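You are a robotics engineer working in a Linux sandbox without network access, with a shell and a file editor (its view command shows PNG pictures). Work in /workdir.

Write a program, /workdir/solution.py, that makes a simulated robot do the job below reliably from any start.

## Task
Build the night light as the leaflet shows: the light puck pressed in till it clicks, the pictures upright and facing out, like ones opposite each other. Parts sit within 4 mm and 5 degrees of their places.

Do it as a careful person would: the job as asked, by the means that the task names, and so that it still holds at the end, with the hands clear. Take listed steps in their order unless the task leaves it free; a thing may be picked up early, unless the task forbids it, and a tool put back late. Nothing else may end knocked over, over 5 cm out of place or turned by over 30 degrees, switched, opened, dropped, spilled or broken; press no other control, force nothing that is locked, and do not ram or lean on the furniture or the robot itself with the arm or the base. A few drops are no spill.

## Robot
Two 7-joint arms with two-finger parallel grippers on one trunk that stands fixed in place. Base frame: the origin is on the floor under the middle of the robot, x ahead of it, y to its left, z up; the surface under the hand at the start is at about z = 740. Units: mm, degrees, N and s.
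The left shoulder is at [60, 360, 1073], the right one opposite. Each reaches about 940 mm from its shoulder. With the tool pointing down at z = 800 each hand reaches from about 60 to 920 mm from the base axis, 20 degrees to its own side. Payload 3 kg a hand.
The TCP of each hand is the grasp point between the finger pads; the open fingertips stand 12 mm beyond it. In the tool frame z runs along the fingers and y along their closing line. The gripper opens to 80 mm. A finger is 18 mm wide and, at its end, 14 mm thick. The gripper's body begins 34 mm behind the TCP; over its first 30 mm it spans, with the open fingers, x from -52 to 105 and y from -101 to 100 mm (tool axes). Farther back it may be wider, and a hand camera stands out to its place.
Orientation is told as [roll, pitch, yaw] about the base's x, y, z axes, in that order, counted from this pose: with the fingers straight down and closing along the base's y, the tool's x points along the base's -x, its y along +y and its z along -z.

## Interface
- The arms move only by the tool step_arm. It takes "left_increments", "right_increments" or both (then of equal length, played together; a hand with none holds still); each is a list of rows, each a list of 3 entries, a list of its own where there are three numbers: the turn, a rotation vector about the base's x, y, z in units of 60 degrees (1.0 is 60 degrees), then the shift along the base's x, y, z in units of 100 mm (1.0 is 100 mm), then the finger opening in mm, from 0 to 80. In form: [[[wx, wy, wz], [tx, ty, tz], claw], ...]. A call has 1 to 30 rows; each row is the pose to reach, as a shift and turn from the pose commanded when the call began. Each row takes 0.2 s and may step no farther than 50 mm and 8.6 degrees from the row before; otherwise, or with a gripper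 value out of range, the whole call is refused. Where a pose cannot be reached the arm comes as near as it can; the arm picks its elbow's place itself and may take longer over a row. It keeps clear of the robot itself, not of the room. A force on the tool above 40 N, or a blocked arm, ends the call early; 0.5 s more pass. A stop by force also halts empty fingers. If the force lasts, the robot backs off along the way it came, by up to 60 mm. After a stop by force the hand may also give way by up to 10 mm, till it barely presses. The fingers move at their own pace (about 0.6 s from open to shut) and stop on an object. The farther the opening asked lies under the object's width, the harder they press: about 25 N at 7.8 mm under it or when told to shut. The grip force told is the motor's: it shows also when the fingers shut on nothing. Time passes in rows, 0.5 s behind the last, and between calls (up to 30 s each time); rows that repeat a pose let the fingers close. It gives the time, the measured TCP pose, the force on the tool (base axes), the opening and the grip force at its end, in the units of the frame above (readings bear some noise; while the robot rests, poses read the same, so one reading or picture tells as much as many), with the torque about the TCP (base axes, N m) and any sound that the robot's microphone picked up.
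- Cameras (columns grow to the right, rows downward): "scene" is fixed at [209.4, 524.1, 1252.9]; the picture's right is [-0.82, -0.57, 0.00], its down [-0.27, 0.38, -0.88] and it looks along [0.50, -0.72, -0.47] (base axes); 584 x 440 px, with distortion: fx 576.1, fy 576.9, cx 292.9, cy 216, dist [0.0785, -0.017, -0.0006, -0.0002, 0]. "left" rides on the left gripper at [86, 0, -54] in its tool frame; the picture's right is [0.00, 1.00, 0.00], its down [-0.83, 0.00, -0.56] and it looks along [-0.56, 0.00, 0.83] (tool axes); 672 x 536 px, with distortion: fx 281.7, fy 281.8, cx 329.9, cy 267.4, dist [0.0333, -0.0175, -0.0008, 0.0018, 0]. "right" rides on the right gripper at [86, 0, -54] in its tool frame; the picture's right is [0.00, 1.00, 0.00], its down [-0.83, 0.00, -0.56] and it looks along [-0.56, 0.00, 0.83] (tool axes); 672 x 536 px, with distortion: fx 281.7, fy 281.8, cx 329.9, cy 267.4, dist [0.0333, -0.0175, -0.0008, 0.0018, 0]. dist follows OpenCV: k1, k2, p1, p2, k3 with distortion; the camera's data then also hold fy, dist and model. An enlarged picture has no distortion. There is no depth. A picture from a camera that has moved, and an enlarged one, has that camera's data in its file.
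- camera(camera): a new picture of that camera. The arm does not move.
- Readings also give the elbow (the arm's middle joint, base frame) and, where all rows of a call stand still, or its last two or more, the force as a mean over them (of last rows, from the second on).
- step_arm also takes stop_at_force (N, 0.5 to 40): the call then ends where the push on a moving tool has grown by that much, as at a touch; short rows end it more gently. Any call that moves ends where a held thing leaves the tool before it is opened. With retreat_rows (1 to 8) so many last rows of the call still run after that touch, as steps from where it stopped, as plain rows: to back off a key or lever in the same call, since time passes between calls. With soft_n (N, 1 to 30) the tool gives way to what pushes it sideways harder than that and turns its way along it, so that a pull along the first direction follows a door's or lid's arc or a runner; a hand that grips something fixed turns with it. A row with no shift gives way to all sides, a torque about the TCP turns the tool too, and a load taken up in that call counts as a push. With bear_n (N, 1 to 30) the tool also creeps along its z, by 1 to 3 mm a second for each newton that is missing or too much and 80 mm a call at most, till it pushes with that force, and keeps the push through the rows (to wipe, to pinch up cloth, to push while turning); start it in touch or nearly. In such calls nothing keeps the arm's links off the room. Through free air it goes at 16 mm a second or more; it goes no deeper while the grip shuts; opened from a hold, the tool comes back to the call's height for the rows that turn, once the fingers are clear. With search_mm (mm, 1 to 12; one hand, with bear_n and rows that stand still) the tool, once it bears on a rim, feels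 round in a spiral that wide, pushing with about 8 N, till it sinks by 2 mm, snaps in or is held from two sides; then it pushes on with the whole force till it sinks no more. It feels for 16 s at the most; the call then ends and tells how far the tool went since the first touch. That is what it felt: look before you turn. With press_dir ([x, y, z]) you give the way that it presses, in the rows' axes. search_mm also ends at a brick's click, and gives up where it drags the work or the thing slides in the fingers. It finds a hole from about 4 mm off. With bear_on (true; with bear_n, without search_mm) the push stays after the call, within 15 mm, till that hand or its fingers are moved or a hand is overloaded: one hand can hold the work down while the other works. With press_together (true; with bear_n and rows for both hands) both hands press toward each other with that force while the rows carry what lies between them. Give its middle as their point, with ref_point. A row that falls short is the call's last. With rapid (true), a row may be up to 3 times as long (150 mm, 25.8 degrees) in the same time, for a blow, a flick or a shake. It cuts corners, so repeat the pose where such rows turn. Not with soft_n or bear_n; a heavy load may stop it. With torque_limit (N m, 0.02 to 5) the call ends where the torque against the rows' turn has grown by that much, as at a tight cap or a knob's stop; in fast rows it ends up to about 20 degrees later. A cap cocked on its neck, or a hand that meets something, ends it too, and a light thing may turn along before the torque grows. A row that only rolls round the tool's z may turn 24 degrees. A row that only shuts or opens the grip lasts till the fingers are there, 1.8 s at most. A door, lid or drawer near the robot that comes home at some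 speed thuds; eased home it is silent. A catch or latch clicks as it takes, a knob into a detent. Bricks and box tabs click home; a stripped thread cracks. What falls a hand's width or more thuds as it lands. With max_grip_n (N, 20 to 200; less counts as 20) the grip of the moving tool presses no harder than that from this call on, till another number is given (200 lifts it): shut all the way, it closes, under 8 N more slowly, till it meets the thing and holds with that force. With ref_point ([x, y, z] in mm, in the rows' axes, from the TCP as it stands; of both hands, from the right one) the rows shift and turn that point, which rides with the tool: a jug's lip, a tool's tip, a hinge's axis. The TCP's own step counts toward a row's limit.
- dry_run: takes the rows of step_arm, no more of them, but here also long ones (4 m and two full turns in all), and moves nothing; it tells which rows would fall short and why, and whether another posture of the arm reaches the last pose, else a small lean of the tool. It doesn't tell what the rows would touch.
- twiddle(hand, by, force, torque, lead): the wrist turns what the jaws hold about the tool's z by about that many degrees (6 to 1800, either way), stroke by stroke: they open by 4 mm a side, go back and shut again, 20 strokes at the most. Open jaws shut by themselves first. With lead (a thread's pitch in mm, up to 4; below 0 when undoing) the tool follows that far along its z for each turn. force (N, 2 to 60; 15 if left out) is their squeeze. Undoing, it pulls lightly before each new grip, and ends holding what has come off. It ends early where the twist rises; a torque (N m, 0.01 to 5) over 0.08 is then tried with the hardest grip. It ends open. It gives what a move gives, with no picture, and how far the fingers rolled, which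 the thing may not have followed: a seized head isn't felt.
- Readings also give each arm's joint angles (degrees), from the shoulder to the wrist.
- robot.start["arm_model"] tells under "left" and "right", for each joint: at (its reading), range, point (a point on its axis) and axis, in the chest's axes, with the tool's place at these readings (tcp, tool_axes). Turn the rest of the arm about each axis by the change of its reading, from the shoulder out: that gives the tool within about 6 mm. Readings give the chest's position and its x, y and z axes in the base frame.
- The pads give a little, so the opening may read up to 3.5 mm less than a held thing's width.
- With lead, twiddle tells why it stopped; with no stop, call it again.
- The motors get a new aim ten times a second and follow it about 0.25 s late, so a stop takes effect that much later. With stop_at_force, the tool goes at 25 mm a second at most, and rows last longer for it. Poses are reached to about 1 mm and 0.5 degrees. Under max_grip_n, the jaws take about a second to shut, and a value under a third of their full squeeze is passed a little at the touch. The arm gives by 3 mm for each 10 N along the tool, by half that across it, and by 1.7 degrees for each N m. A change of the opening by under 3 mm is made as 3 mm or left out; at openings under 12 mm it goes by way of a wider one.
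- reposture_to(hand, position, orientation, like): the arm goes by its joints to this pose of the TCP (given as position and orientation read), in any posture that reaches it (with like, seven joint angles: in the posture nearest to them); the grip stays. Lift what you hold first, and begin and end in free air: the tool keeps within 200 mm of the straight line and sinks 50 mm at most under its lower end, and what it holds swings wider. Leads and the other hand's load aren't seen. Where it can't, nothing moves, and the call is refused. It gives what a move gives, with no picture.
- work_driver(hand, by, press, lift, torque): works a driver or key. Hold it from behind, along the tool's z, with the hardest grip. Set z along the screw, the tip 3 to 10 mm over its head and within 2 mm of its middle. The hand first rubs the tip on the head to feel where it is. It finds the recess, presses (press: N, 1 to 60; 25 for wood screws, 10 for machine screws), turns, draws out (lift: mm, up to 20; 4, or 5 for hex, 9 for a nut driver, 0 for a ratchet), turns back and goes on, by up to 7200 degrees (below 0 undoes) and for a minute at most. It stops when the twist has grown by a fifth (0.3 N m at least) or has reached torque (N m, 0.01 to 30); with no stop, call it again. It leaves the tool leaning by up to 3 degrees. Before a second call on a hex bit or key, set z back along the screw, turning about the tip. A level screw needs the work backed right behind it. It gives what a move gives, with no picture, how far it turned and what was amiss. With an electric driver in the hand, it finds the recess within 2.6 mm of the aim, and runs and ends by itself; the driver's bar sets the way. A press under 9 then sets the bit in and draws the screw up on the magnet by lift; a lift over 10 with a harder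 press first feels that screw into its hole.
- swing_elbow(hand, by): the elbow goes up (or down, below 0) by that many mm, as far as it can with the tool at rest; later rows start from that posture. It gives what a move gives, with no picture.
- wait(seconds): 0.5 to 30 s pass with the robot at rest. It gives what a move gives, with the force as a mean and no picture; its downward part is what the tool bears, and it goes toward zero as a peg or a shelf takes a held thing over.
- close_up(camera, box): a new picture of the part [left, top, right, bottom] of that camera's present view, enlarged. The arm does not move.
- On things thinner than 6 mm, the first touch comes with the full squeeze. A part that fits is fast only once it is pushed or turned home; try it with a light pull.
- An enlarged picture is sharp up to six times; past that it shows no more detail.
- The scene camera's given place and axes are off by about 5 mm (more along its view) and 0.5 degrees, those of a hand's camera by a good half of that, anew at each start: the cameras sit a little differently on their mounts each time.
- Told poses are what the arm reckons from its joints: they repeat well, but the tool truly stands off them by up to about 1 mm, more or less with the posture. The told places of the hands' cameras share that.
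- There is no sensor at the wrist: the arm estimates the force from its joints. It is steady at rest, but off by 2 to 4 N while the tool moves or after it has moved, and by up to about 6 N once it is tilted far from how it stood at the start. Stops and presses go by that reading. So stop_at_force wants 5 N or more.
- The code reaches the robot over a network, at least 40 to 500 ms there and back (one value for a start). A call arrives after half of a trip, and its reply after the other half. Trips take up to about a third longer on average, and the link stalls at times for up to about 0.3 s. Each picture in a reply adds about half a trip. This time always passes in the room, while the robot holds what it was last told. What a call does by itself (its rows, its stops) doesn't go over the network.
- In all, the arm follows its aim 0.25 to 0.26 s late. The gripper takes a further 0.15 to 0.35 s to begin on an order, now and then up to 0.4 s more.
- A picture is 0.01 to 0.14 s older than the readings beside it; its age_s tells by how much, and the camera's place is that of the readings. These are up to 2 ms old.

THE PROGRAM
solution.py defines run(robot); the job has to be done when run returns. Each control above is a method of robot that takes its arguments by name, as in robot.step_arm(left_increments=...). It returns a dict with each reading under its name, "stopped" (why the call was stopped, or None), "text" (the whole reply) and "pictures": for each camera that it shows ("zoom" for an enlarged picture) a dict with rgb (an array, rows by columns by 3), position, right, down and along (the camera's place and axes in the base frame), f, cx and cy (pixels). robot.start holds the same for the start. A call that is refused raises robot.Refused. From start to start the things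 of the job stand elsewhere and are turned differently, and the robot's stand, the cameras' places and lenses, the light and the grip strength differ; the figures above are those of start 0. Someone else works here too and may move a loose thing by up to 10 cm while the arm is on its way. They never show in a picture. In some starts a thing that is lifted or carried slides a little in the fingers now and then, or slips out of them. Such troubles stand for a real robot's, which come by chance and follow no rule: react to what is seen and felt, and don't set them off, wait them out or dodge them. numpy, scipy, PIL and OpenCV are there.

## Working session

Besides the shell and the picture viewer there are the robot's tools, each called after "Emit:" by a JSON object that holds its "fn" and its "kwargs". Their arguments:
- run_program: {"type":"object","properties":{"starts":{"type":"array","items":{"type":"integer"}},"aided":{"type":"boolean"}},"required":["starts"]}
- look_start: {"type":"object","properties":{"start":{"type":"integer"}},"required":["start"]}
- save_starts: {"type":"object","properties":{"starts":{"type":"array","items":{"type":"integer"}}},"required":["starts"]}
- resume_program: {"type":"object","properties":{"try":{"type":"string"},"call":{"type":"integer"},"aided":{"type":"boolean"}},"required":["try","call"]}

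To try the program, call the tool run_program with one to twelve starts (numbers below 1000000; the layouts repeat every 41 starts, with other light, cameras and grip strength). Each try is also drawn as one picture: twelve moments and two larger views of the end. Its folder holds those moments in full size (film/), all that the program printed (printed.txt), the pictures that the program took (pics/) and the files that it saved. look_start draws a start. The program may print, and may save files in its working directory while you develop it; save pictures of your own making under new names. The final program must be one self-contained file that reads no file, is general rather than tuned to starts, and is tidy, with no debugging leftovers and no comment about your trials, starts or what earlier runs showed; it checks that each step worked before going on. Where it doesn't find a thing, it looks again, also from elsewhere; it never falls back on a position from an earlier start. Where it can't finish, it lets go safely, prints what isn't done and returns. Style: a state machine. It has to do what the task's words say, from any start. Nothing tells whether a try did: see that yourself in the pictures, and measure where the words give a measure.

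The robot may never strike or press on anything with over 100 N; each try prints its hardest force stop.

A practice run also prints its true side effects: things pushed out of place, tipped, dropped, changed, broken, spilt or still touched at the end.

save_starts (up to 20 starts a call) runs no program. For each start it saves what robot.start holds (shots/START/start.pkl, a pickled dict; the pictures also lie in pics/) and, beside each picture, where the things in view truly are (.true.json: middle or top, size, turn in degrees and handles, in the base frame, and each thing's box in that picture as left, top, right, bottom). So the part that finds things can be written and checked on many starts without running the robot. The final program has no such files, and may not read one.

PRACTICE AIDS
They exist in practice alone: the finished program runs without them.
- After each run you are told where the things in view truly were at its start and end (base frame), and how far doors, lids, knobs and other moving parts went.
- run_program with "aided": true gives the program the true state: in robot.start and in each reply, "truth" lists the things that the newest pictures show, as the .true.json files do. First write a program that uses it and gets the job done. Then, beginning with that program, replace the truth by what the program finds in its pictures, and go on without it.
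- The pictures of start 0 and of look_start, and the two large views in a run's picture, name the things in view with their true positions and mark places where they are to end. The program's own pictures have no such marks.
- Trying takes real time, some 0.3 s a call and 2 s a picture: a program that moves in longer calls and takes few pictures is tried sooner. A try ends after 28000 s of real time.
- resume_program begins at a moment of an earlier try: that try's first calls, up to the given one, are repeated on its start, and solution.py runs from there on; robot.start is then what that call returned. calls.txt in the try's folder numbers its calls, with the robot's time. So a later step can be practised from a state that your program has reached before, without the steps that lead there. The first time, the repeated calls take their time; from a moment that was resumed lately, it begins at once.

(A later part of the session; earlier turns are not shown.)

Emit:
{"fn": "run_program", "kwargs": {"starts": [8200,8201,8202,8203,8204,8205,8206,8207,8208,8209,8210,8211]}}

```text
start 8200: the program ran to its end; ended at 547 s after 391 calls; force stops 0; side effects: none; picture: runs/056_start8200/film.png
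truly, at the start (base frame, mm): lamp base middle [661.0, -70.0, 750.0], turned -162.0 degrees; yellow diffuser middle [629.0, 130.0, 772.0], turned -28.0 degrees; lamp post middle [695.0, 247.0, 794.0], turned -99.0 degrees; lamp post middle [688.0, 204.0, 794.0], turned -99.0 degrees; lamp post middle [681.0, 160.0, 794.0], turned -99.0 degrees; lamp post middle [674.0, 117.0, 794.0], turned -99.0 degrees; whale panel middle [725.0, -257.0, 785.0], turned -106.0 degrees; jellyfish panel middle [680.0, -244.0, 785.0], turned -106.0 degrees; jellyfish panel middle [592.0, -219.0, 785.0], turned -106.0 degrees; whale panel middle [636.0, -232.0, 785.0], turned -106.0 degrees; lamp roof middle [626.0, -351.0, 768.0], turned -106.0 degrees; light puck middle [644.0, 202.0, 761.0], turned -10.0 degrees; beige lamp tray middle [630.0, 190.0, 749.0], turned -99.0 degrees; green lamp tray middle [640.0, -301.0, 751.0], turned -106.0 degrees; night light leaflet middle [964.0, 8.0, 873.0], turned -79.0 degrees
truly, at the end (base frame, mm): lamp base middle [643.0, -74.0, 750.0], turned -160.0 degrees; yellow diffuser middle [643.0, -74.0, 800.0], turned 127.0 degrees; lamp post middle [586.0, -47.0, 796.0], turned -70.0 degrees; lamp post middle [616.0, -130.0, 796.0], turned 20.0 degrees; lamp post middle [670.0, -18.0, 796.0], turned 20.0 degrees; lamp post middle [699.0, -101.0, 796.0], turned 20.0 degrees; whale panel middle [629.0, -32.0, 801.0], turned -161.0 degrees; jellyfish panel middle [601.0, -89.0, 801.0], turned -70.0 degrees; jellyfish panel middle [685.0, -60.0, 801.0], turned 110.0 degrees; whale panel middle [657.0, -116.0, 801.0], turned 20.0 degrees; lamp roof middle [643.0, -74.0, 862.0], turned -160.0 degrees; light puck middle [643.0, -74.0, 771.0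], turned -21.0 degrees; green lamp tray middle [640.0, -301.0, 751.0], turned -106.0 degrees; beige lamp tray middle [630.0, 190.0, 749.0], turned -99.0 degrees
The night light is built.

start 8201: the program ran to its end; ended at 555 s after 379 calls; force stops 0; side effects: none; picture: runs/056_start8201/film.png
truly, at the start (base frame, mm): lamp base middle [741.0, -25.0, 750.0], turned -140.0 degrees; yellow diffuser middle [678.0, 180.0, 772.0], turned 11.0 degrees; lamp post middle [780.0, 293.0, 794.0], turned -93.0 degrees; lamp post middle [778.0, 249.0, 794.0], turned -93.0 degrees; lamp post middle [776.0, 205.0, 794.0], turned -93.0 degrees; lamp post middle [774.0, 161.0, 794.0], turned -93.0 degrees; whale panel middle [826.0, -208.0, 785.0], turned -97.0 degrees; jellyfish panel middle [780.0, -202.0, 785.0], turned -97.0 degrees; jellyfish panel middle [689.0, -190.0, 785.0], turned -97.0 degrees; whale panel middle [734.0, -196.0, 785.0], turned -97.0 degrees; lamp roof middle [742.0, -316.0, 768.0], turned -97.0 degrees; light puck middle [684.0, 271.0, 761.0], turned -93.0 degrees; green lamp tray middle [749.0, -264.0, 751.0], turned -97.0 degrees; beige lamp tray middle [722.0, 230.0, 749.0], turned -93.0 degrees
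truly, at the end (base frame, mm): lamp base middle [690.0, -6.0, 750.0], turned -141.0 degrees; yellow diffuser middle [690.0, -6.0, 800.0], turned 6.0 degrees; lamp post middle [628.0, 0.0, 796.0], turned -141.0 degrees; lamp post middle [683.0, -68.0, 796.0], turned -51.0 degrees; lamp post middle [696.0, 56.0, 796.0], turned -51.0 degrees; lamp post middle [752.0, -12.0, 796.0], turned -51.0 degrees; whale panel middle [661.0, 28.0, 801.0], turned -141.0 degrees; jellyfish panel middle [656.0, -34.0, 801.0], turned -51.0 degrees; jellyfish panel middle [725.0, 21.0, 801.0], turned 129.0 degrees; whale panel middle [717.0, -40.0, 801.0], turned 39.0 degrees; lamp roof middle [689.0, -7.0, 863.0], turned -141.0 degrees; light puck middle [690.0, -6.0, 771.0], turned -99.0 degrees
The night light is built.

start 8202: the program ran to its end; ended at 513 s after 383 calls; force stops 0; side effects: none; picture: runs/056_start8202/film.png
truly, at the start (base frame, mm): lamp base middle [621.0, 22.0, 750.0], turned 173.0 degrees; yellow diffuser middle [616.0, 178.0, 772.0], turned -148.0 degrees; lamp post middle [689.0, 298.0, 794.0], turned -86.0 degrees; lamp post middle [692.0, 254.0, 794.0], turned -86.0 degrees; lamp post middle [695.0, 210.0, 794.0], turned -86.0 degrees; lamp post middle [699.0, 166.0, 794.0], turned -86.0 degrees; whale panel middle [700.0, -149.0, 785.0], turned -90.0 degrees; jellyfish panel middle [654.0, -149.0, 785.0], turned -90.0 degrees; jellyfish panel middle [562.0, -149.0, 785.0], turned -90.0 degrees; whale panel middle [608.0, -149.0, 785.0], turned -90.0 degrees; lamp roof middle [631.0, -267.0, 768.0], turned -90.0 degrees; light puck middle [596.0, 265.0, 761.0], turned -86.0 degrees; green lamp tray middle [631.0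, -215.0, 751.0], turned -90.0 degrees; beige lamp tray middle [639.0, 228.0, 749.0], turned -86.0 degrees; night light leaflet middle [964.0, -79.0, 873.0], turned -74.0 degrees
truly, at the end (base frame, mm): lamp base middle [622.0, 25.0, 750.0], turned -156.0 degrees; yellow diffuser middle [622.0, 25.0, 800.0], turned -153.0 degrees; lamp post middle [564.0, 47.0, 796.0], turned -65.0 degrees; lamp post middle [600.0, -33.0, 796.0], turned 25.0 degrees; lamp post middle [644.0, 83.0, 796.0], turned -66.0 degrees; lamp post middle [680.0, 3.0, 796.0], turned 24.0 degrees; whale panel middle [604.0, 66.0, 801.0], turned -156.0 degrees; jellyfish panel middle [582.0, 8.0, 801.0], turned -65.0 degrees; jellyfish panel middle [662.0, 43.0, 801.0], turned 115.0 degrees; whale panel middle [640.0, -14.0, 801.0], turned 25.0 degrees; lamp roof middle [623.0, 26.0, 862.0], turned -155.0 degrees; light puck middle [622.0, 25.0, 771.0], turned -91.0 degrees; beige lamp tray middle [638.0, 227.0, 749.0], turned -86.0 degrees; green lamp tray middle [630.0, -215.0, 751.0], turned -90.0 degrees
The night light is built.

start 8203: the program ran to its end; ended at 704 s after 491 calls; force stops 0; side effects: none; picture: runs/056_start8203/film.png
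truly, at the start (base frame, mm): lamp base middle [683.0, 28.0, 750.0], turned -102.0 degrees; yellow diffuser middle [649.0, 223.0, 772.0], turned -161.0 degrees; lamp post middle [684.0, 346.0, 794.0], turned -87.0 degrees; lamp post middle [686.0, 302.0, 794.0], turned -87.0 degrees; lamp post middle [689.0, 258.0, 794.0], turned -87.0 degrees; lamp post middle [691.0, 214.0, 794.0], turned -87.0 degrees; whale panel middle [721.0, -114.0, 785.0], turned -91.0 degrees; jellyfish panel middle [675.0, -113.0, 785.0], turned -91.0 degrees; jellyfish panel middle [583.0, -112.0, 785.0], turned -91.0 degrees; whale panel middle [629.0, -113.0, 785.0], turned -91.0 degrees; lamp roof middle [651.0, -231.0, 768.0], turned -91.0 degrees; light puck middle [588.0, 303.0, 761.0], turned -155.0 degrees; beige lamp tray middle [633.0, 277.0, 749.0], turned -87.0 degrees; green lamp tray middle [651.0, -179.0, 751.0], turned -91.0 degrees
truly, at the end (base frame, mm): lamp base middle [673.0, 45.0, 750.0], turned -137.0 degrees; yellow diffuser middle [672.0, 45.0, 800.0], turned -2.0 degrees; lamp post middle [675.0, 107.0, 796.0], turned -137.0 degrees; lamp post middle [611.0, 47.0, 796.0], turned -47.0 degrees; lamp post middle [735.0, 43.0, 796.0], turned -47.0 degrees; lamp post middle [671.0, -17.0, 796.0], turned -47.0 degrees; whale panel middle [706.0, 75.0, 801.0], turned 133.0 degrees; jellyfish panel middle [642.0, 77.0, 801.0], turned -138.0 degrees; jellyfish panel middle [703.0, 13.0, 801.0], turned 43.0 degrees; whale panel middle [641.0, 16.0, 801.0], turned -47.0 degrees; lamp roof middle [672.0, 45.0, 863.0], turned -137.0 degrees; light puck middle [673.0, 45.0, 771.0], turned -159.0 degrees; beige lamp tray middle [632.0, 277.0, 749.0], turned -87.0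 degrees
LOCATE: the diffuser is not where it was
GRASP: the diffuser is not where it was
CARRY: the right hand lost its part
ALIGN: the roof would not line up
The night light is built.

start 8204: the program ran to its end; ended at 529 s after 397 calls; force stops 0; side effects: none; picture: runs/056_start8204/film.png
truly, at the start (base frame, mm): lamp base middle [755.0, -13.0, 750.0], turned -25.0 degrees; yellow diffuser middle [669.0, 172.0, 772.0], turned -6.0 degrees; lamp post middle [787.0, 298.0, 794.0], turned -93.0 degrees; lamp post middle [785.0, 254.0, 794.0], turned -93.0 degrees; lamp post middle [783.0, 210.0, 794.0], turned -93.0 degrees; lamp post middle [781.0, 166.0, 794.0], turned -93.0 degrees; whale panel middle [804.0, -207.0, 785.0], turned -108.0 degrees; jellyfish panel middle [760.0, -193.0, 785.0], turned -108.0 degrees; jellyfish panel middle [673.0, -164.0, 785.0], turned -108.0 degrees; whale panel middle [716.0, -178.0, 785.0], turned -108.0 degrees; lamp roof middle [701.0, -298.0, 768.0], turned -108.0 degrees; light puck middle [691.0, 276.0, 761.0], turned -93.0 degrees; green lamp tray middle [718.0, -248.0, 751.0], turned -108.0 degrees
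truly, at the end (base frame, mm): lamp base middle [695.0, 1.0, 750.0], turned -51.0 degrees; yellow diffuser middle [695.0, 1.0, 800.0], turned -12.0 degrees; lamp post middle [701.0, 63.0, 796.0], turned -141.0 degrees; lamp post middle [633.0, 8.0, 796.0], turned -51.0 degrees; lamp post middle [757.0, -6.0, 796.0], turned -51.0 degrees; lamp post middle [688.0, -61.0, 796.0], turned -51.0 degrees; whale panel middle [729.0, 29.0, 801.0], turned 129.0 degrees; jellyfish panel middle [667.0, 35.0, 801.0], turned -141.0 degrees; jellyfish panel middle [722.0, -33.0, 801.0], turned 39.0 degrees; whale panel middle [660.0, -27.0, 801.0], turned -51.0 degrees; lamp roof middle [694.0, 1.0, 863.0], turned -141.0 degrees; light puck middle [695.0, 1.0, 771.0], turned -99.0 degrees
truly, parts that move: brown mailer tuck flap turns from 90 (shut) to 0 (open) degrees: 0 at the start, 0 to 0 on the way, 0 at the end
MAKE_ROOM: the base is not where it was
The night light is built.

start 8205: the program ran to its end; ended at 553 s after 375 calls; force stops 0; side effects: none; picture: runs/056_start8205/film.png
truly, at the start (base frame, mm): lamp base middle [687.0, 0.0, 750.0], turned -95.0 degrees; yellow diffuser middle [640.0, 191.0, 772.0], turned 95.0 degrees; lamp post middle [727.0, 290.0, 794.0], turned -99.0 degrees; lamp post middle [720.0, 247.0, 794.0], turned -99.0 degrees; lamp post middle [713.0, 203.0, 794.0], turned -99.0 degrees; lamp post middle [707.0, 160.0, 794.0], turned -99.0 degrees; whale panel middle [770.0, -187.0, 785.0], turned -93.0 degrees; jellyfish panel middle [724.0, -185.0, 785.0], turned -93.0 degrees; jellyfish panel middle [632.0, -179.0, 785.0], turned -93.0 degrees; whale panel middle [678.0, -182.0, 785.0], turned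 -93.0 degrees; lamp roof middle [694.0, -301.0, 768.0], turned -93.0 degrees; light puck middle [629.0, 279.0, 761.0], turned -99.0 degrees; green lamp tray middle [697.0, -249.0, 751.0], turned -93.0 degrees; beige lamp tray middle [662.0, 233.0, 749.0], turned -99.0 degrees
truly, at the end (base frame, mm): lamp base middle [685.0, -2.0, 750.0], turned -71.0 degrees; yellow diffuser middle [684.0, -2.0, 800.0], turned 100.0 degrees; lamp post middle [629.0, 25.0, 796.0], turned -71.0 degrees; lamp post middle [657.0, -58.0, 796.0], turned 18.0 degrees; lamp post middle [712.0, 54.0, 796.0], turned 19.0 degrees; lamp post middle [741.0, -30.0, 796.0], turned 19.0 degrees; whale panel middle [671.0, 39.0, 801.0], turned -161.0 degrees; jellyfish panel middle [643.0, -16.0, 801.0], turned -71.0 degrees; jellyfish panel middle [727.0, 12.0, 801.0], turned 109.0 degrees; whale panel middle [699.0, -44.0, 801.0], turned 19.0 degrees; lamp roof middle [685.0, -2.0, 862.0], turned -161.0 degrees; light puck middle [685.0, -2.0, 771.0], turned -109.0 degrees; beige lamp tray middle [663.0, 233.0, 749.0], turned -98.0 degrees
The night light is built.

start 8206: the program ran to its end; ended at 557 s after 371 calls; force stops 0; side effects: none; picture: runs/056_start8206/film.png
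truly, at the start (base frame, mm): lamp base middle [669.0, 76.0, 750.0], turned -78.0 degrees; yellow diffuser middle [591.0, 240.0, 772.0], turned -90.0 degrees; lamp post middle [686.0, 346.0, 794.0], turned -90.0 degrees; lamp post middle [686.0, 302.0, 794.0], turned -90.0 degrees; lamp post middle [686.0, 258.0, 794.0], turned -90.0 degrees; lamp post middle [686.0, 214.0, 794.0], turned -90.0 degrees; whale panel middle [707.0, -92.0, 785.0], turned -85.0 degrees; jellyfish panel middle [661.0, -96.0, 785.0], turned -85.0 degrees; jellyfish panel middle [570.0, -104.0, 785.0], turned -85.0 degrees; whale panel middle [615.0, -100.0, 785.0], turned -85.0 degrees; lamp roof middle [648.0, -215.0, 768.0], turned -85.0 degrees; light puck middle [574.0, 312.0, 761.0], turned -43.0 degrees; green lamp tray middle [644.0, -164.0, 751.0], turned -85.0 degrees; beige lamp tray middle [631.0, 280.0, 749.0], turned -90.0 degrees
truly, at the end (base frame, mm): lamp base middle [660.0, 73.0, 750.0], turned -65.0 degrees; yellow diffuser middle [660.0, 73.0, 800.0], turned -95.0 degrees; lamp post middle [601.0, 94.0, 796.0], turned -155.0 degrees; lamp post middle [639.0, 15.0, 796.0], turned -65.0 degrees; lamp post middle [681.0, 132.0, 796.0], turned -65.0 degrees; lamp post middle [718.0, 52.0, 796.0], turned -66.0 degrees; whale panel middle [641.0, 113.0, 801.0], turned -155.0 degrees; jellyfish panel middle [620.0, 54.0, 801.0], turned -65.0 degrees; jellyfish panel middle [699.0, 91.0, 801.0], turned 115.0 degrees; whale panel middle [679.0, 34.0, 801.0], turned 25.0 degrees; lamp roof middle [659.0, 73.0, 862.0], turned -155.0 degrees; light puck middle [660.0, 73.0, 771.0], turned -48.0 degrees; beige lamp tray middle [631.0, 279.0, 749.0], turned -90.0 degrees
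The night light is built.

start 8207: the program ran to its end; ended at 520 s after 387 calls; force stops 0; side effects: none; picture: runs/056_start8207/film.png
truly, at the start (base frame, mm): lamp base middle [736.0, -30.0, 750.0], turned 47.0 degrees; yellow diffuser middle [698.0, 208.0, 772.0], turned 92.0 degrees; lamp post middle [736.0, 246.0, 794.0], turned -90.0 degrees; lamp post middle [736.0, 202.0, 794.0], turned -90.0 degrees; lamp post middle [736.0, 158.0, 794.0], turned -90.0 degrees; lamp post middle [736.0, 114.0, 794.0], turned -90.0 degrees; whale panel middle [771.0, -260.0, 785.0], turned -114.0 degrees; jellyfish panel middle [729.0, -241.0, 785.0], turned -114.0 degrees; jellyfish panel middle [645.0, -204.0, 785.0], turned -114.0 degrees; whale panel middle [687.0, -223.0, 785.0], turned -114.0 degrees; lamp roof middle [661.0, -340.0, 768.0], turned -114.0 degrees; light puck middle [621.0, 237.0, 761.0], turned 69.0 degrees; green lamp tray middle [682.0, -292.0, 751.0], turned -114.0 degrees; beige lamp tray middle [681.0, 180.0, 749.0], turned -90.0 degrees
truly, at the end (base frame, mm): lamp base middle [673.0, -34.0, 750.0], turned 35.0 degrees; yellow diffuser middle [674.0, -34.0, 800.0], turned -112.0 degrees; lamp post middle [684.0, 27.0, 796.0], turned -144.0 degrees; lamp post middle [612.0, -24.0, 796.0], turned -55.0 degrees; lamp post middle [735.0, -45.0, 796.0], turned -56.0 degrees; lamp post middle [663.0, -95.0, 796.0], turned -55.0 degrees; whale panel middle [709.0, -9.0, 801.0], turned 125.0 degrees; jellyfish panel middle [648.0, 2.0, 801.0], turned -145.0 degrees; jellyfish panel middle [699.0, -70.0, 801.0], turned 34.0 degrees; whale panel middle [637.0, -59.0, 801.0], turned -55.0 degrees; lamp roof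 middle [674.0, -35.0, 862.0], turned -145.0 degrees; light puck middle [673.0, -34.0, 771.0], turned 56.0 degrees; green lamp tray middle [681.0, -292.0, 751.0], turned -113.0 degrees
The night light is built.

start 8208: the program ran to its end; ended at 551 s after 401 calls; force stops 0; side effects: none; picture: runs/056_start8208/film.png
truly, at the start (base frame, mm): lamp base middle [758.0, -59.0, 750.0], turned -15.0 degrees; yellow diffuser middle [734.0, 136.0, 772.0], turned -103.0 degrees; lamp post middle [794.0, 248.0, 794.0], turned -89.0 degrees; lamp post middle [795.0, 204.0, 794.0], turned -89.0 degrees; lamp post middle [796.0, 160.0, 794.0], turned -89.0 degrees; lamp post middle [797.0, 116.0, 794.0], turned -89.0 degrees; whale panel middle [807.0, -213.0, 785.0], turned -88.0 degrees; jellyfish panel middle [761.0, -215.0, 785.0], turned -88.0 degrees; jellyfish panel middle [669.0, -218.0, 785.0], turned -88.0 degrees; whale panel middle [715.0, -216.0, 785.0], turned -88.0 degrees; lamp roof middle [743.0, -333.0, 768.0], turned -88.0 degrees; light puck middle [673.0, 200.0, 761.0], turned 84.0 degrees; beige lamp tray middle [740.0, 181.0, 749.0], turned -89.0 degrees; green lamp tray middle [741.0, -282.0, 751.0], turned -88.0 degrees
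truly, at the end (base frame, mm): lamp base middle [687.0, -21.0, 750.0], turned -18.0 degrees; yellow diffuser middle [688.0, -22.0, 800.0], turned -121.0 degrees; lamp post middle [659.0, 34.0, 796.0], turned -107.0 degrees; lamp post middle [632.0, -50.0, 796.0], turned -18.0 degrees; lamp post middle [743.0, 7.0, 796.0], turned -18.0 degrees; lamp post middle [716.0, -77.0, 796.0], turned -17.0 degrees; whale panel middle [702.0, 21.0, 801.0], turned 162.0 degrees; jellyfish panel middle [645.0, -9.0, 801.0], turned -108.0 degrees; jellyfish panel middle [729.0, -35.0, 801.0], turned 72.0 degrees; whale panel middle [674.0, -64.0, 801.0], turned -18.0 degrees; lamp roof middle [688.0, -21.0, 863.0], turned -108.0 degrees; light puck middle [687.0, -21.0, 771.0], turned 83.0 degrees
MAKE_ROOM: the base is not where it was
The night light is built.

start 8209: the program ran to its end; ended at 496 s after 382 calls; force stops 0; side effects: none; picture: runs/056_start8209/film.png
truly, at the start (base frame, mm): lamp base middle [730.0, -82.0, 750.0], turned -144.0 degrees; yellow diffuser middle [707.0, 80.0, 772.0], turned 48.0 degrees; lamp post middle [773.0, 189.0, 794.0], turned -88.0 degrees; lamp post middle [774.0, 145.0, 794.0], turned -88.0 degrees; lamp post middle [775.0, 101.0, 794.0], turned -88.0 degrees; lamp post middle [777.0, 57.0, 794.0], turned -88.0 degrees; whale panel middle [808.0, -265.0, 785.0], turned -76.0 degrees; jellyfish panel middle [763.0, -276.0, 785.0], turned -76.0 degrees; jellyfish panel middle [674.0, -298.0, 785.0], turned -76.0 degrees; whale panel middle [718.0, -287.0, 785.0], turned -76.0 degrees; lamp roof middle [769.0, -396.0, 768.0], turned -76.0 degrees; light puck middle [682.0, 169.0, 761.0], turned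 -149.0 degrees; beige lamp tray middle [720.0, 121.0, 749.0], turned -88.0 degrees; green lamp tray middle [756.0, -345.0, 751.0], turned -76.0 degrees
truly, at the end (base frame, mm): lamp base middle [653.0, -87.0, 750.0], turned -131.0 degrees; yellow diffuser middle [653.0, -87.0, 800.0], turned 6.0 degrees; lamp post middle [591.0, -91.0, 796.0], turned -131.0 degrees; lamp post middle [657.0, -149.0, 796.0], turned -41.0 degrees; lamp post middle [648.0, -25.0, 796.0], turned -41.0 degrees; lamp post middle [715.0, -82.0, 796.0], turned -42.0 degrees; whale panel middle [620.0, -58.0, 801.0], turned -131.0 degrees; jellyfish panel middle [624.0, -120.0, 801.0], turned -41.0 degrees; jellyfish panel middle [682.0, -54.0, 801.0], turned 139.0 degrees; whale panel middle [686.0, -115.0, 801.0], turned 49.0 degrees; lamp roof middle [653.0, -86.0, 863.0], turned -131.0 degrees; light puck middle [653.0, -87.0, 771.0], turned -160.0 degrees
The night light is built.

start 8210: the program ran to its end; ended at 503 s after 377 calls; force stops 0; side effects: none; picture: runs/056_start8210/film.png
truly, at the start (base frame, mm): lamp base middle [841.0, -80.0, 750.0], turned -70.0 degrees; yellow diffuser middle [675.0, 64.0, 772.0], turned 161.0 degrees; lamp post middle [766.0, 198.0, 794.0], turned -94.0 degrees; lamp post middle [763.0, 154.0, 794.0], turned -94.0 degrees; lamp post middle [760.0, 111.0, 794.0], turned -94.0 degrees; lamp post middle [757.0, 67.0, 794.0], turned -94.0 degrees; whale panel middle [803.0, -255.0, 785.0], turned -86.0 degrees; jellyfish panel middle [757.0, -258.0, 785.0], turned -86.0 degrees; jellyfish panel middle [665.0, -264.0, 785.0], turned -86.0 degrees; whale panel middle [711.0, -261.0, 785.0], turned -86.0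 degrees; lamp roof middle [742.0, -377.0, 768.0], turned -86.0 degrees; light puck middle [670.0, 179.0, 761.0], turned -94.0 degrees; beige lamp tray middle [707.0, 137.0, 749.0], turned -94.0 degrees; green lamp tray middle [739.0, -325.0, 751.0], turned -86.0 degrees
truly, at the end (base frame, mm): lamp base middle [651.0, -62.0, 750.0], turned -71.0 degrees; yellow diffuser middle [651.0, -62.0, 800.0], turned 150.0 degrees; lamp post middle [595.0, -35.0, 796.0], turned -70.0 degrees; lamp post middle [624.0, -118.0, 796.0], turned 20.0 degrees; lamp post middle [678.0, -6.0, 796.0], turned 19.0 degrees; lamp post middle [707.0, -90.0, 796.0], turned 19.0 degrees; whale panel middle [637.0, -21.0, 801.0], turned -161.0 degrees; jellyfish panel middle [610.0, -76.0, 801.0], turned -71.0 degrees; jellyfish panel middle [693.0, -47.0, 801.0], turned 110.0 degrees; whale panel middle [666.0, -104.0, 801.0], turned 19.0 degrees; lamp roof middle [652.0, -62.0, 862.0], turned -161.0 degrees; light puck middle [651.0, -62.0, 771.0], turned -104.0 degrees
The night light is built.

start 8211: the program ran to its end; ended at 678 s after 394 calls; force stops 0; side effects: none; picture: runs/056_start8211/film.png
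truly, at the start (base frame, mm): lamp base middle [730.0, -28.0, 750.0], turned -164.0 degrees; yellow diffuser middle [676.0, 155.0, 772.0], turned -24.0 degrees; lamp post middle [786.0, 246.0, 794.0], turned -90.0 degrees; lamp post middle [786.0, 202.0, 794.0], turned -90.0 degrees; lamp post middle [786.0, 158.0, 794.0], turned -90.0 degrees; lamp post middle [786.0, 114.0, 794.0], turned -90.0 degrees; whale panel middle [803.0, -242.0, 785.0], turned -102.0 degrees; jellyfish panel middle [758.0, -232.0, 785.0], turned -102.0 degrees; jellyfish panel middle [668.0, -212.0, 785.0], turned -102.0 degrees; whale panel middle [713.0, -222.0, 785.0], turned -102.0 degrees; lamp roof middle [710.0, -342.0, 768.0], turned -102.0 degrees; light puck middle [691.0, 220.0, 761.0], turned -90.0 degrees; beige lamp tray middle [731.0, 180.0, 749.0], turned -90.0 degrees; green lamp tray middle [721.0, -291.0, 751.0], turned -102.0 degrees
truly, at the end (base frame, mm): lamp base middle [684.0, -13.0, 750.0], turned -163.0 degrees; yellow diffuser middle [684.0, -13.0, 800.0], turned -23.0 degrees; lamp post middle [629.0, 17.0, 796.0], turned -72.0 degrees; lamp post middle [654.0, -68.0, 796.0], turned 16.0 degrees; lamp post middle [714.0, 42.0, 796.0], turned 17.0 degrees; lamp post middle [739.0, -42.0, 796.0], turned 17.0 degrees; whale panel middle [672.0, 29.0, 801.0], turned -163.0 degrees; jellyfish panel middle [642.0, -25.0, 801.0], turned -73.0 degrees; jellyfish panel middle [726.0, 0.0, 801.0], turned 107.0 degrees; whale panel middle [697.0, -55.0, 801.0], turned 17.0 degrees; lamp roof middle [684.0, -13.0, 863.0], turned -163.0 degrees; light puck middle [684.0, -13.0, 771.0], turned -89.0 degrees
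The night light is built.
```

```bash
cd /workdir; cat dev/judge.py; cat dev/knocks.py | head -40; ls runs/056_start8203; cat runs/056_start8203/printed.txt
```

```text
"""judge.py RUN...: from the recorded truth: odd places of things, and whether the lamp was built."""
import sys,pickle,numpy as np,re,os
for d in sys.argv[1:]:
    if not os.path.exists(d+'/log.pkl'): print('##',d,'no log'); continue
    st,log=pickle.load(open(d+'/log.pkl','rb'))
    home=[x for x in st.get('truth') or []]; said=set(); out=[]; base=None; hands={}; last={}
    for i,(n,k,r) in enumerate(log):
        for s in('left','right'):
            if s+'_position' in r: hands[s]=np.array(r[s+'_position'])
        tr=[x for x in r.get('truth') or [] if 'tilt' in x]
        for x in tr:
            if x['name']=='lamp base': base=x
        for x in tr:
            c=np.array(x['centre'])
            if any(y['name']==x['name'] and np.linalg.norm(c-y['centre'])<3 for y in home): continue
            if i<6 and sum(y['name']==x['name'] for y in home)<{'lamp post':4,'whale panel':2,'jellyfish panel':2}.get(x['name'],1): home.append(x); continue
            if any(np.linalg.norm(t-c)<62 for t in hands.values()) and (x.get('tilt',0)<6): continue
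            if x is not base and base and np.linalg.norm(c[:2]-base['centre'][:2])<66 and x.get('tilt',0)<4: continue
            key=(x['name'],*np.round(c/12),x.get('tilt',0)//6)
            if key not in said:
                said.add(key); out.append(f"[{i+1}] {x['name']} {c.astype(int).tolist()} yaw {x['yaw']:.0f} tilt {x.get('tilt',0)}")
        if tr: last=tr
    heard=[f"{i+1}:{r['heard']}" for i,(n,k,r) in enumerate(log) if r.get('heard')]
    verdict='?'
    if last and base:
        a=np.radians(base['yaw']);R=np.array([[np.cos(a),np.sin(a)],[-np.sin(a),np.cos(a)]]);bad=[];pan=[]
        for x in last:
            p=R@(np.array(x['centre'][:2])-base['centre'][:2]);z=x['foot_top_z'][0];nm=x['name'];dy=(x['yaw']-base['yaw']+45)%90-45
            if 'tray' in nm or x is base: continue
            q,zz,y={'light puck':(p,754,0),'yellow diffuser':(p,772,0),'lamp roof':(p,838,dy),'lamp post':(abs(p)-44,747,dy)}.get(nm,(np.sort(abs(p))-(0,44),760,dy))
            if np.linalg.norm(q)>2.5 or abs(z-zz)>(0.5 if 'puck' in nm else 1.5) or abs(y)>3 or x.get('tilt',0)>2: bad.append((nm,q.round(1).tolist(),z,round(y),x.get('tilt',0)))
            if 'panel' in nm:
                pan.append((nm,p)); o=np.degrees(np.arctan2(x['centre'][1]-base['centre'][1],x['centre'][0]-base['centre'][0]))
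                if abs((x['yaw']-o-90+180)%360-180)>10: bad.append((nm,'faces in'))
        for nm in('whale panel','jellyfish panel'):
            if np.linalg.norm(sum(p for n,p in pan if n==nm))>6: bad.append((nm,'not opposite'))
        verdict=('OK' if not bad else f'BAD {bad}')+f' ({len(last)} seen)'
    states=re.findall(r'^== (\w+)',open(d+'/trace.txt').read(),re.M)
    extra={s:states.count(s) for s in sorted(set(states)) if states.count(s)>({'next_part':12,'make_room':2}.get(s,11 if s in('locate','grasp','carry','align','insert','check') else 1 if s in('survey','press','finish','inspect') else 0))}
    print('##',d[5:],verdict,heard[:6],'calls',len(log),'t',log[-1][2].get('clock'),extra or '')
    for o in out[:7]: print('     ',o)
import sys,re,numpy as np,collections
hard=collections.defaultdict(list)
for run in sys.argv[1:]:
    st=''
    for l in open(run+'/trace.txt'):
        if l.startswith('=='): st=' '.join(l.split()[1:3])
        m=re.search(r'\[(\d+)\] ([lr]) \[(.*?)\] .*? F \[(.*?)\]',l)
        if m:
            f=np.linalg.norm(np.array(m.group(4).split(),float)); hard[st.split()[0]].append(f)
            if f>9 and not st.startswith(('press','insert')): print(run[5:],st,m.group(1),m.group(3),'F',m.group(4),'feel' if 'stop_at' in l else '')
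print({k:round(max(v)) for k,v in hard.items()})
calls.txt
film
film.png
pics
printed.txt
solution.py
LOCATE: the diffuser is not where it was
GRASP: the diffuser is not where it was
CARRY: the right hand lost its part
ALIGN: the roof would not line up
The night light is built.
```

View /workdir/runs/056_start8203/film.png

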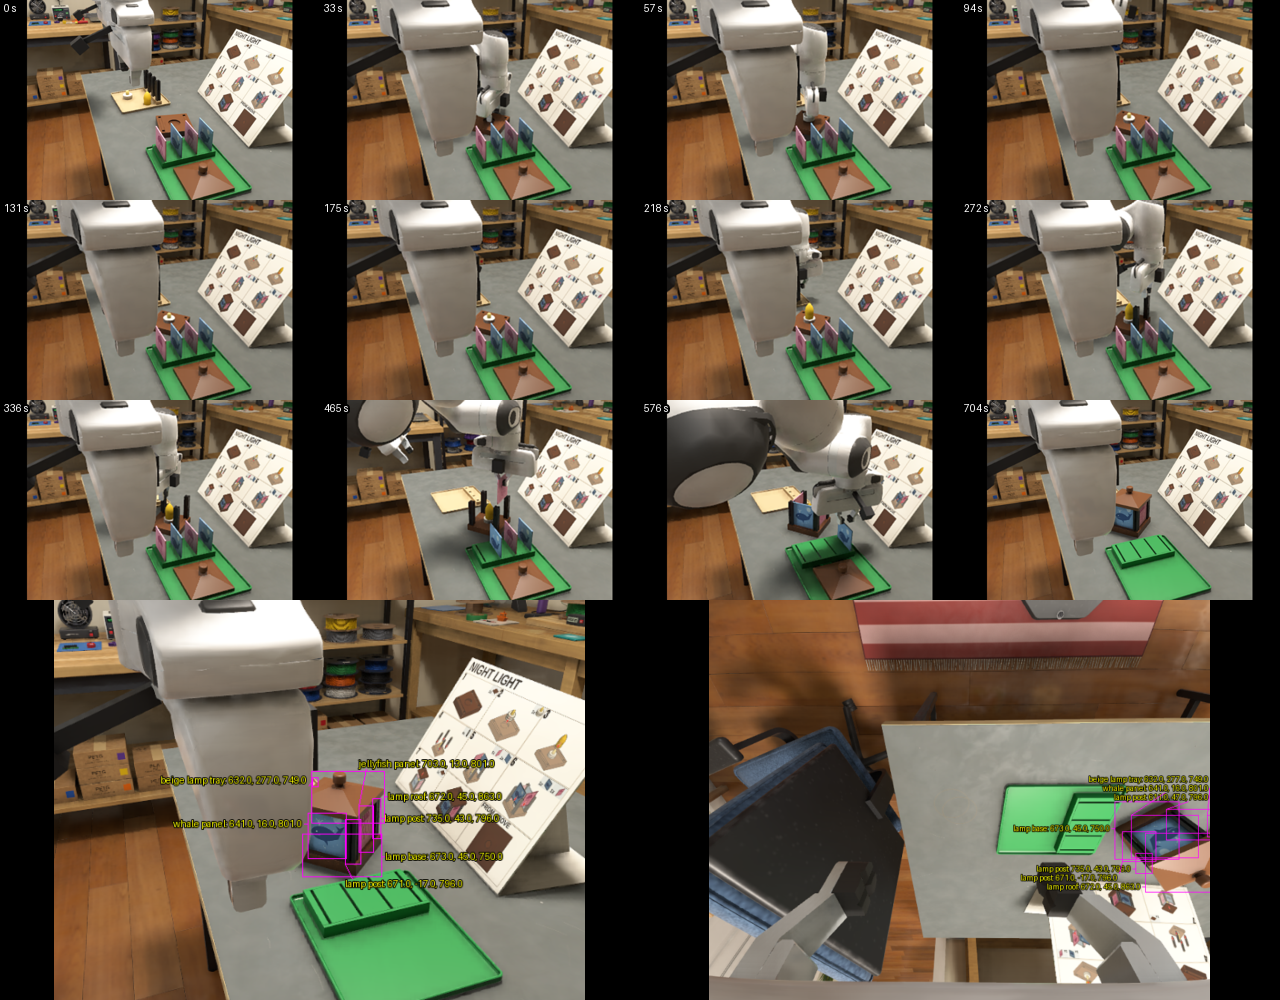

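```bash
cd /workdir; head -5 runs/056_start8203/calls.txt | cut -c1-300; awk '{print $1,$2,$3,$4,$5,$6}' runs/056_start8203/calls.txt | sed -n '55,150p' | cut -c1-80 | column -c 200; ls runs/056_start8203/pics | wc -l; ls runs/056_start8203/pics | grep png | tr '\n' ' '
```

```text
1 1.8 s step_arm
2 1.9 s camera
3 3.9 s step_arm
4 4.0 s camera
5 4.2 s camera
272
000_left.png 000_right.png 000_scene.png 002_left.png 004_right.png 005_left.png 006_right.png 011_zoom.png 017_zoom.png 026_zoom.png 031_zoom.png 037_zoom.png 046_zoom.png 047_zoom.png 051_zoom.png 052_zoom.png 078_zoom.png 079_zoom.png 085_left.png 086_right.png 090_zoom.png 099_zoom.png 108_left.png 109_right.png 113_zoom.png 132_zoom.png 133_zoom.png 135_zoom.png 136_zoom.png 138_zoom.png 139_zoom.png 149_zoom.png 150_zoom.png 153_zoom.png 160_zoom.png 170_zoom.png 171_zoom.png 173_zoom.png 174_zoom.png 184_zoom.png 185_zoom.png 188_zoom.png 193_zoom.png 202_zoom.png 203_zoom.png 205_zoom.png 206_zoom.png 216_zoom.png 217_zoom.png 219_zoom.png 224_zoom.png 234_zoom.png 235_zoom.png 237_zoom.png 238_zoom.png 248_zoom.png 249_zoom.png 251_zoom.png 258_zoom.png 266_zoom.png 267_zoom.png 269_zoom.png 270_zoom.png 280_zoom.png 281_zoom.png 284_zoom.png 290_zoom.png 301_right.png 302_left.png 305_right.png 307_right.png 309_right.png 312_right.png 316_zoom.png 318_zoom.png 320_zoom.png 322_zoom.png 325_zoom.png 331_zoom.png 339_zoom.png 340_zoom.png 344_zoom.png 345_zoom.png 355_zoom.png 356_zoom.png 357_zoom.png 361_zoom.png 368_zoom.png 378_zoom.png 379_zoom.png 381_zoom.png 382_zoom.png 393_zoom.png 394_zoom.png 395_zoom.png 397_zoom.png 402_zoom.png 411_zoom.png 412_zoom.png 414_zoom.png 415_zoom.png 424_zoom.png 425_zoom.png 426_zoom.png 428_zoom.png 434_zoom.png 442_zoom.png 443_zoom.png 445_zoom.png 446_zoom.png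 457_zoom.png 458_zoom.png 459_zoom.png 462_zoom.png 467_zoom.png 475_zoom.png 476_zoom.png 481_zoom.png 482_zoom.png 487_zoom.png 488_zoom.png 494_zoom.png 495_zoom.png 500_zoom.png 501_zoom.png 509_right.png 510_left.png 516_zoom.png 517_zoom.png 521_zoom.png 522_zoom.png 525_zoom.png 526_zoom.png 534_zoom.png 535_zoom.png 536_zoom.png bash: column: command not found
```

```bash
cd /workdir; cat dev/trace.py dev/rec.py; cat mont.py; cat dev/flat.py; cat dev/slip.py
```

```text
# ---- development only ----
import pickle as _pk, time as _tm, traceback as _tb
np.set_printoptions(precision=2, suppress=True, linewidth=220)
import builtins as _bi
_OUT=[];_SUM=[]
def print(*a):
    line=' '.join(str(x) for x in a); _OUT.append(line)
    if _CTX.get('draw'): _bi.print(line)
    elif not line.startswith((' ','==')) or ('!!' in line and 'snap' not in line): _bi.print(line[:330] if 'Traceback' not in line else line[-600:])
_LOG=[]; _CTX={'n':0,'truth':None,'job':None,'ims':[]}
class _Rec:
    def __init__(s,robot): s._r=robot; s.start=robot.start; s.Refused=robot.Refused
    def __getattr__(s,name):
        def call(**kw):
            r=getattr(s._r,name)(**kw); _CTX['n']+=1
            slim={k:v for k,v in r.items() if k!='pictures'}
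            slim['pictures']={k:{a:b for a,b in p.items() if a!='rgb'} for k,p in (r.get('pictures') or {}).items()}
            _LOG.append((name,kw,slim))
            if r.get('truth'): _CTX['truth']=r['truth']
            if name=='dry_run': print('    dry',r['text'][:400].replace('\n',' | '))
            elif name not in('camera','close_up'):
                side='left' if 'left_increments' in kw or kw.get('hand')=='left' else 'right'
                opts={k:v for k,v in kw.items() if 'incr' not in k}
                tag='!!' if (r.get('stopped') and 'as much as was asked' not in r['stopped']) or r.get('heard') else '  '
                print(f"  {tag}[{_CTX['n']}] {side[0]}",np.array(r.get(side+'_position',0)),np.array(r.get(side+'_orientation',0)),'F',np.array(r.get(side+'_force',0)),'o',r.get(side+'_opening'),r.get(side+'_grasp_force'),opts or '',(r.get('stopped') or '')[:150],r.get('heard') or '', 'q',np.round(r.get(side+'_joint angles',[0])).astype(int))
            return r
        return call
_NAMES={id(v):k for k,v in list(globals().items()) if isinstance(v,Shape)}
_refine=refine
def refine(views,shape,frame,doubt,pivot=np.eye(4),screens=(),*a,**kw):
    f,s=_refine(views,shape,frame,doubt,pivot,screens,*a,**kw)
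    f0=_CTX.pop('f0',frame)
    print(f"    fit[{_CTX['n']}] {_NAMES.get(id(shape),'pads')} at {f[:3,3]} yaw {yaw_of(f):.1f} lean {turn_between(upright((0,0,0),yaw_of(f)),f)[:2]} moved {(f-f0)[:3,3]} {turn_between(f0,f)} support {s:.2f}")
    if _CTX.get('draw'):
        for k,v in enumerate(views):
            im=np.clip(v.rgb*130,0,255).astype(np.uint8); e=Edges(v,shape,f,1,screens)
            if e.count:
                for p in np.rint(e.pixels).astype(int): im[p[1],p[0]:p[0]+2]=(255,0,0); im[p[1]+1,p[0]:p[0]+2]=(0,255,0)
            cv2.putText(im,f"{_CTX['n']} {_NAMES.get(id(shape))} {s:.2f}",(4,20),0,.7,(255,255,0),2)
            cv2.imwrite(f"{_CTX['draw']}/fit{_CTX['n']:03d}_{len(_CTX['ims'])%10}.jpg",im[...,::-1]); _CTX['ims'].append(0)
    return f,s
_search=search
def search(views,shape,frame,*a,**kw):
    _CTX.setdefault('f0',frame); return _search(views,shape,frame,*a,**kw)
def _wrap(name):
    m=getattr(Job,name)
    def w(self,*a):
        _CTX['job']=self
        print(f"== {name} {self.part.name if self.part else ''} [{_CTX['n']}] cpu {_tm.process_time()-_CTX['t0']:.0f}")
        out=m(self,*a)
        if name=='insert' : print('   short',round(self.hand.tool[2,3]-(self.seat@inverse(self.hold))[2,3],1))
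        return out
    setattr(Job,name,w)
for _s in State:
    if hasattr(Job,_s.name.lower()): _wrap(_s.name.lower())
_shows=Job.shows
def _sh(self,part,tool):
    v=_shows(self,part,tool); print(f"    shows {part.name} {v:.2f}"); return v
Job.shows=_sh
_run=run
def run(robot):
    _CTX['t0']=_tm.process_time()
    try: _run(_Rec(robot))
    except Exception: print(_tb.format_exc())
    finally:
        st={k:v for k,v in robot.start.items() if k!='pictures'}; st['pictures']={k:{a:b for a,b in p.items() if a!='rgb'} for k,p in robot.start['pictures'].items()}
        if not _CTX.get('draw'):
            _pk.dump((st,_LOG),open('log.pkl','wb')); open('trace.txt','w').write('\n'.join(_OUT)+'\n')
"""Loads a try's recorded pictures as Views, with the calibration worked out again."""
import sys,pickle,glob,cv2,numpy as np,types
def module():
    text='\n\n'.join(open(f).read() for f in sorted(glob.glob(__import__('os').environ.get('SRC','/workdir/src')+'/*.py')))
    m=types.ModuleType('sol');sys.modules['sol']=m;exec(compile(text,'sol','exec'),m.__dict__);return m
S=module();np.set_printoptions(precision=2,suppress=True,linewidth=200)
class Rec:
    def __init__(s,run):
        s.start,s.log=pickle.load(open(run+'/log.pkl','rb'));s.Refused=Exception;s.run=run
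        files=sorted((f for f in glob.glob(run+'/pics/*.png') if '/000_' not in f),key=lambda f:int(f.split('/')[-1].split('_')[0]))
        s.files={}
        for i,(n,k,r) in enumerate(s.log):
            for p in r['pictures']: s.files[i+1]=files.pop(0)
        for k,p in s.start['pictures'].items(): p['rgb']=cv2.imread(f'{run}/pics/000_{k}.png')[...,::-1].copy()
        s.job=S.Job(s)
        for side,h in s.job.hands.items():
            s.n=next(i+1 for i,(n,k,r) in enumerate(s.log) if n=='camera' and k['camera']==side); s.sync(s.n); h.calibrate()
    def sync(s,n):
        for h in s.job.hands.values():
            r=next((r for _,_,r in s.log[:n][::-1] if h.side+'_position' in r),s.start); h.read(r)
    def camera(s,**kw):
        r=s.log[s.n-1][2]; return {'pictures':{k:dict(p,rgb=cv2.imread(s.files[s.n])[...,::-1].copy()) for k,p in r['pictures'].items()}}
    def view(s,n):
        s.n=n;s.sync(n);h=s.job.hands[s.log[n-1][1]['camera']];pic=list(s.camera()['pictures'].values())[0]
        return S.View(pic,h.tool@h.mount,h.white,[(S.gripper_shape(round(h.opening)),h.tool,0.4)]+[(*x,3.0) for x in s.job.other(h).shapes()])
    def truth(s,n,name): return [x for x in s.log[n-1][2]['truth'] if name in x['name']]
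    def fits(s,state,shape):
        import re;st=''
        for l in open(s.run+'/trace.txt'):
            if l.startswith('=='): st=l[3:]
            m=re.match(r'\s+fit\[(\d+)\] (\w+) at \[(.*?)\] yaw (\S+)',l)
            if m and st.startswith(state) and m.group(2)==shape: yield int(m.group(1)),S.upright(np.array(m.group(3).split(),float),float(m.group(4)))
def draw(view,items):
    im=np.clip(view.rgb*140,0,255).astype(np.uint8)
    for shape,frame,*scr in items:
        e=S.Edges(view,shape,frame,1,scr[0] if scr else ())
        if e.count:
            for p in np.rint(e.pixels).astype(int): im[p[1],p[0]:p[0]+2]=(255,0,0); im[p[1]+1,p[0]:p[0]+2]=(0,255,0)
    return im
def sheet(ims,name,cols=3,scale=1):
    ims=[cv2.resize(i,None,fx=scale,fy=scale,interpolation=cv2.INTER_AREA) for i in ims]
    h=max(i.shape[0] for i in ims);w=max(i.shape[1] for i in ims)
    W=np.zeros((h*((len(ims)+cols-1)//cols),w*cols,3),np.uint8)
    for k,i in enumerate(ims): W[h*(k//cols):h*(k//cols)+i.shape[0],w*(k%cols):w*(k%cols)+i.shape[1]]=i
    cv2.imwrite('/workdir/pics/'+name,W[...,::-1])
import sys
from PIL import Image, ImageDraw
def mont(files,out,cols=3,scale=1.0):
    ims=[Image.open(f).convert('RGB') for f in files]
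    ims=[im.resize((int(im.width*scale),int(im.height*scale)),Image.LANCZOS) for im in ims]
    w=max(i.width for i in ims);h=max(i.height for i in ims)
    rows=(len(ims)+cols-1)//cols
    W=Image.new('RGB',(w*cols,h*rows))
    d=ImageDraw.Draw(W)
    for i,im in enumerate(ims):
        W.paste(im,(w*(i%cols),h*(i//cols)))
        d.text((w*(i%cols)+2,h*(i//cols)+2),files[i].split('/')[-1],fill=(255,255,0))
    W.save(out)
if __name__=='__main__':
    mont(sys.argv[4:],sys.argv[1],int(sys.argv[2]),float(sys.argv[3]))
# ---- development only: lets one panel slip on its way, so that its rescue is tried ----
import random as _rnd
_carry0=Job.carry
def _slip_carry(self):
    part,hand=self.part,self.hand
    if not hasattr(self,'rng'): self.rng=_rnd.Random(int(self.base.frame[0,3]*100)); self.skip=self.rng.choice((0,1,2,3)); self.done=False
    rng=self.rng
    if part.kind is not PANEL_KIND or self.done or sum(p.fitted for p in self.parts[6:])<self.skip: return _carry0(self)
    start=hand.tool; tool=self.placing(part,self.hold); top=self.cruise_height(hand,start); u=rng.random()
    if u<0.6: at=shifted(start,(rng.choice((-1,1))*rng.uniform(3,7),rng.uniform(-6,6),rng.uniform(0.4,1)*(top-start[2,3]))); hand.rise_to(at[2,3]); hand.move(at)
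    else:
        hand.rise_to(top); f=rng.uniform(0.1,0.6); hand.move(shifted(hand.tool,(*(f*(tool-start)[:2,3]),0)))
    hand.open(part.kind.width+5); hand.send([hand.tool]*5)
    raise Trouble(f'DROPPED {part.name} u {u:.2f}')
Job.carry=_slip_carry
_seek0=Job.seek
def _slip_seek(self):
    try: return _seek0(self)
    finally:
        p=self.part; c=[x for x in _CTX['truth'] or [] if p.name in x['name'] and 'tilt' in x]; x=min(c,key=lambda x:np.linalg.norm(p.middle-x['centre']),default=None)
        if x and x['tilt']>25: self.done=True
        print('SEEK',p.name,p.middle.round(1),'tilt',round(math.degrees(math.acos(np.clip(p.frame[2,2],-1,1)))),'true',x and (x['centre'],x['tilt']))
Job.seek=_slip_seek
# ---- development only: lets parts slip, so that their rescue is tried ----
import random as _rnd
_PLAN=dict(puck=1.0,diffuser=1.0,post=0.0,panel=0.6,roof=1.0); _MOST=dict(diffuser=1,post=3,panel=2,puck=1,roof=1); _UNTIL='none'
_carry0=Job.carry
def _slip_carry(self):
    part,hand=self.part,self.hand
    if not hasattr(self,'rng'): self.rng=_rnd.Random(int(self.base.frame[0,3]*100)); self.count=collections.Counter()
    rng=self.rng
    if any(p.lying for p in self.parts) or self.origin[2,2]<0.99 or self.count[part.name]>=_MOST[part.name] or self.count[part]>1 or rng.random()>_PLAN[part.name]: return _carry0(self)
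    self.count[part.name]+=1; self.count[part]+=1
    start=hand.tool; top=self.cruise_height(hand,start)
    at=shifted(start,(rng.uniform(-6,6),rng.uniform(-6,6),rng.uniform(0.6,1)*(top-start[2,3]))); hand.rise_to(at[2,3]); hand.move(at)
    hand.open(part.kind.width+5); hand.send([hand.tool]*5)
    raise Trouble(f'DROPPED {part.name}')
Job.carry=_slip_carry
_next0=Job.next_part
def _slip_next(self):
    w=[p for p in self.parts if not p.fitted]
    return State.WITHDRAW if w and w[0].name==_UNTIL else _next0(self)
Job.next_part=_slip_next
_seek0=Job.seek
def _slip_seek(self):
    try: return _seek0(self)
    finally:
        p=self.part; c=[x for x in _CTX['truth'] or [] if p.name in x['name'] and 'tilt' in x]; x=min(c,key=lambda x:np.linalg.norm(p.middle-x['centre']),default=None)
        print('SEEK',p.name,p.middle.round(),'tilt',round(math.degrees(math.acos(np.clip(p.frame[2,2],-1,1)))),'true',x and (x['centre'],x['tilt']))
Job.seek=_slip_seek
_grasp0=Job.grasp
def _slip_grasp(self):
    g=self.grasp_pose
    if self.part.frame[2,2]<0.99: print('GRIP slant',round(slant_of(g)),'pitch',round(slant_of(g,self.part.frame[:3,2])),'yaw',round(tool_yaw(g)))
    return _grasp0(self)
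Job.grasp=_slip_grasp
```

```bash
cd /workdir; P=runs/056_start8203/pics; python3 mont.py pics/m8203.png 4 0.55 $P/006_right.png $P/005_left.png $P/078_zoom.png $P/079_zoom.png $P/085_left.png $P/090_zoom.png $P/099_zoom.png $P/108_left.png $P/113_zoom.png $P/301_right.png $P/316_zoom.png $P/325_zoom.png $P/475_zoom.png $P/476_zoom.png $P/500_zoom.png $P/501_zoom.png
```

```text
(no output)
```

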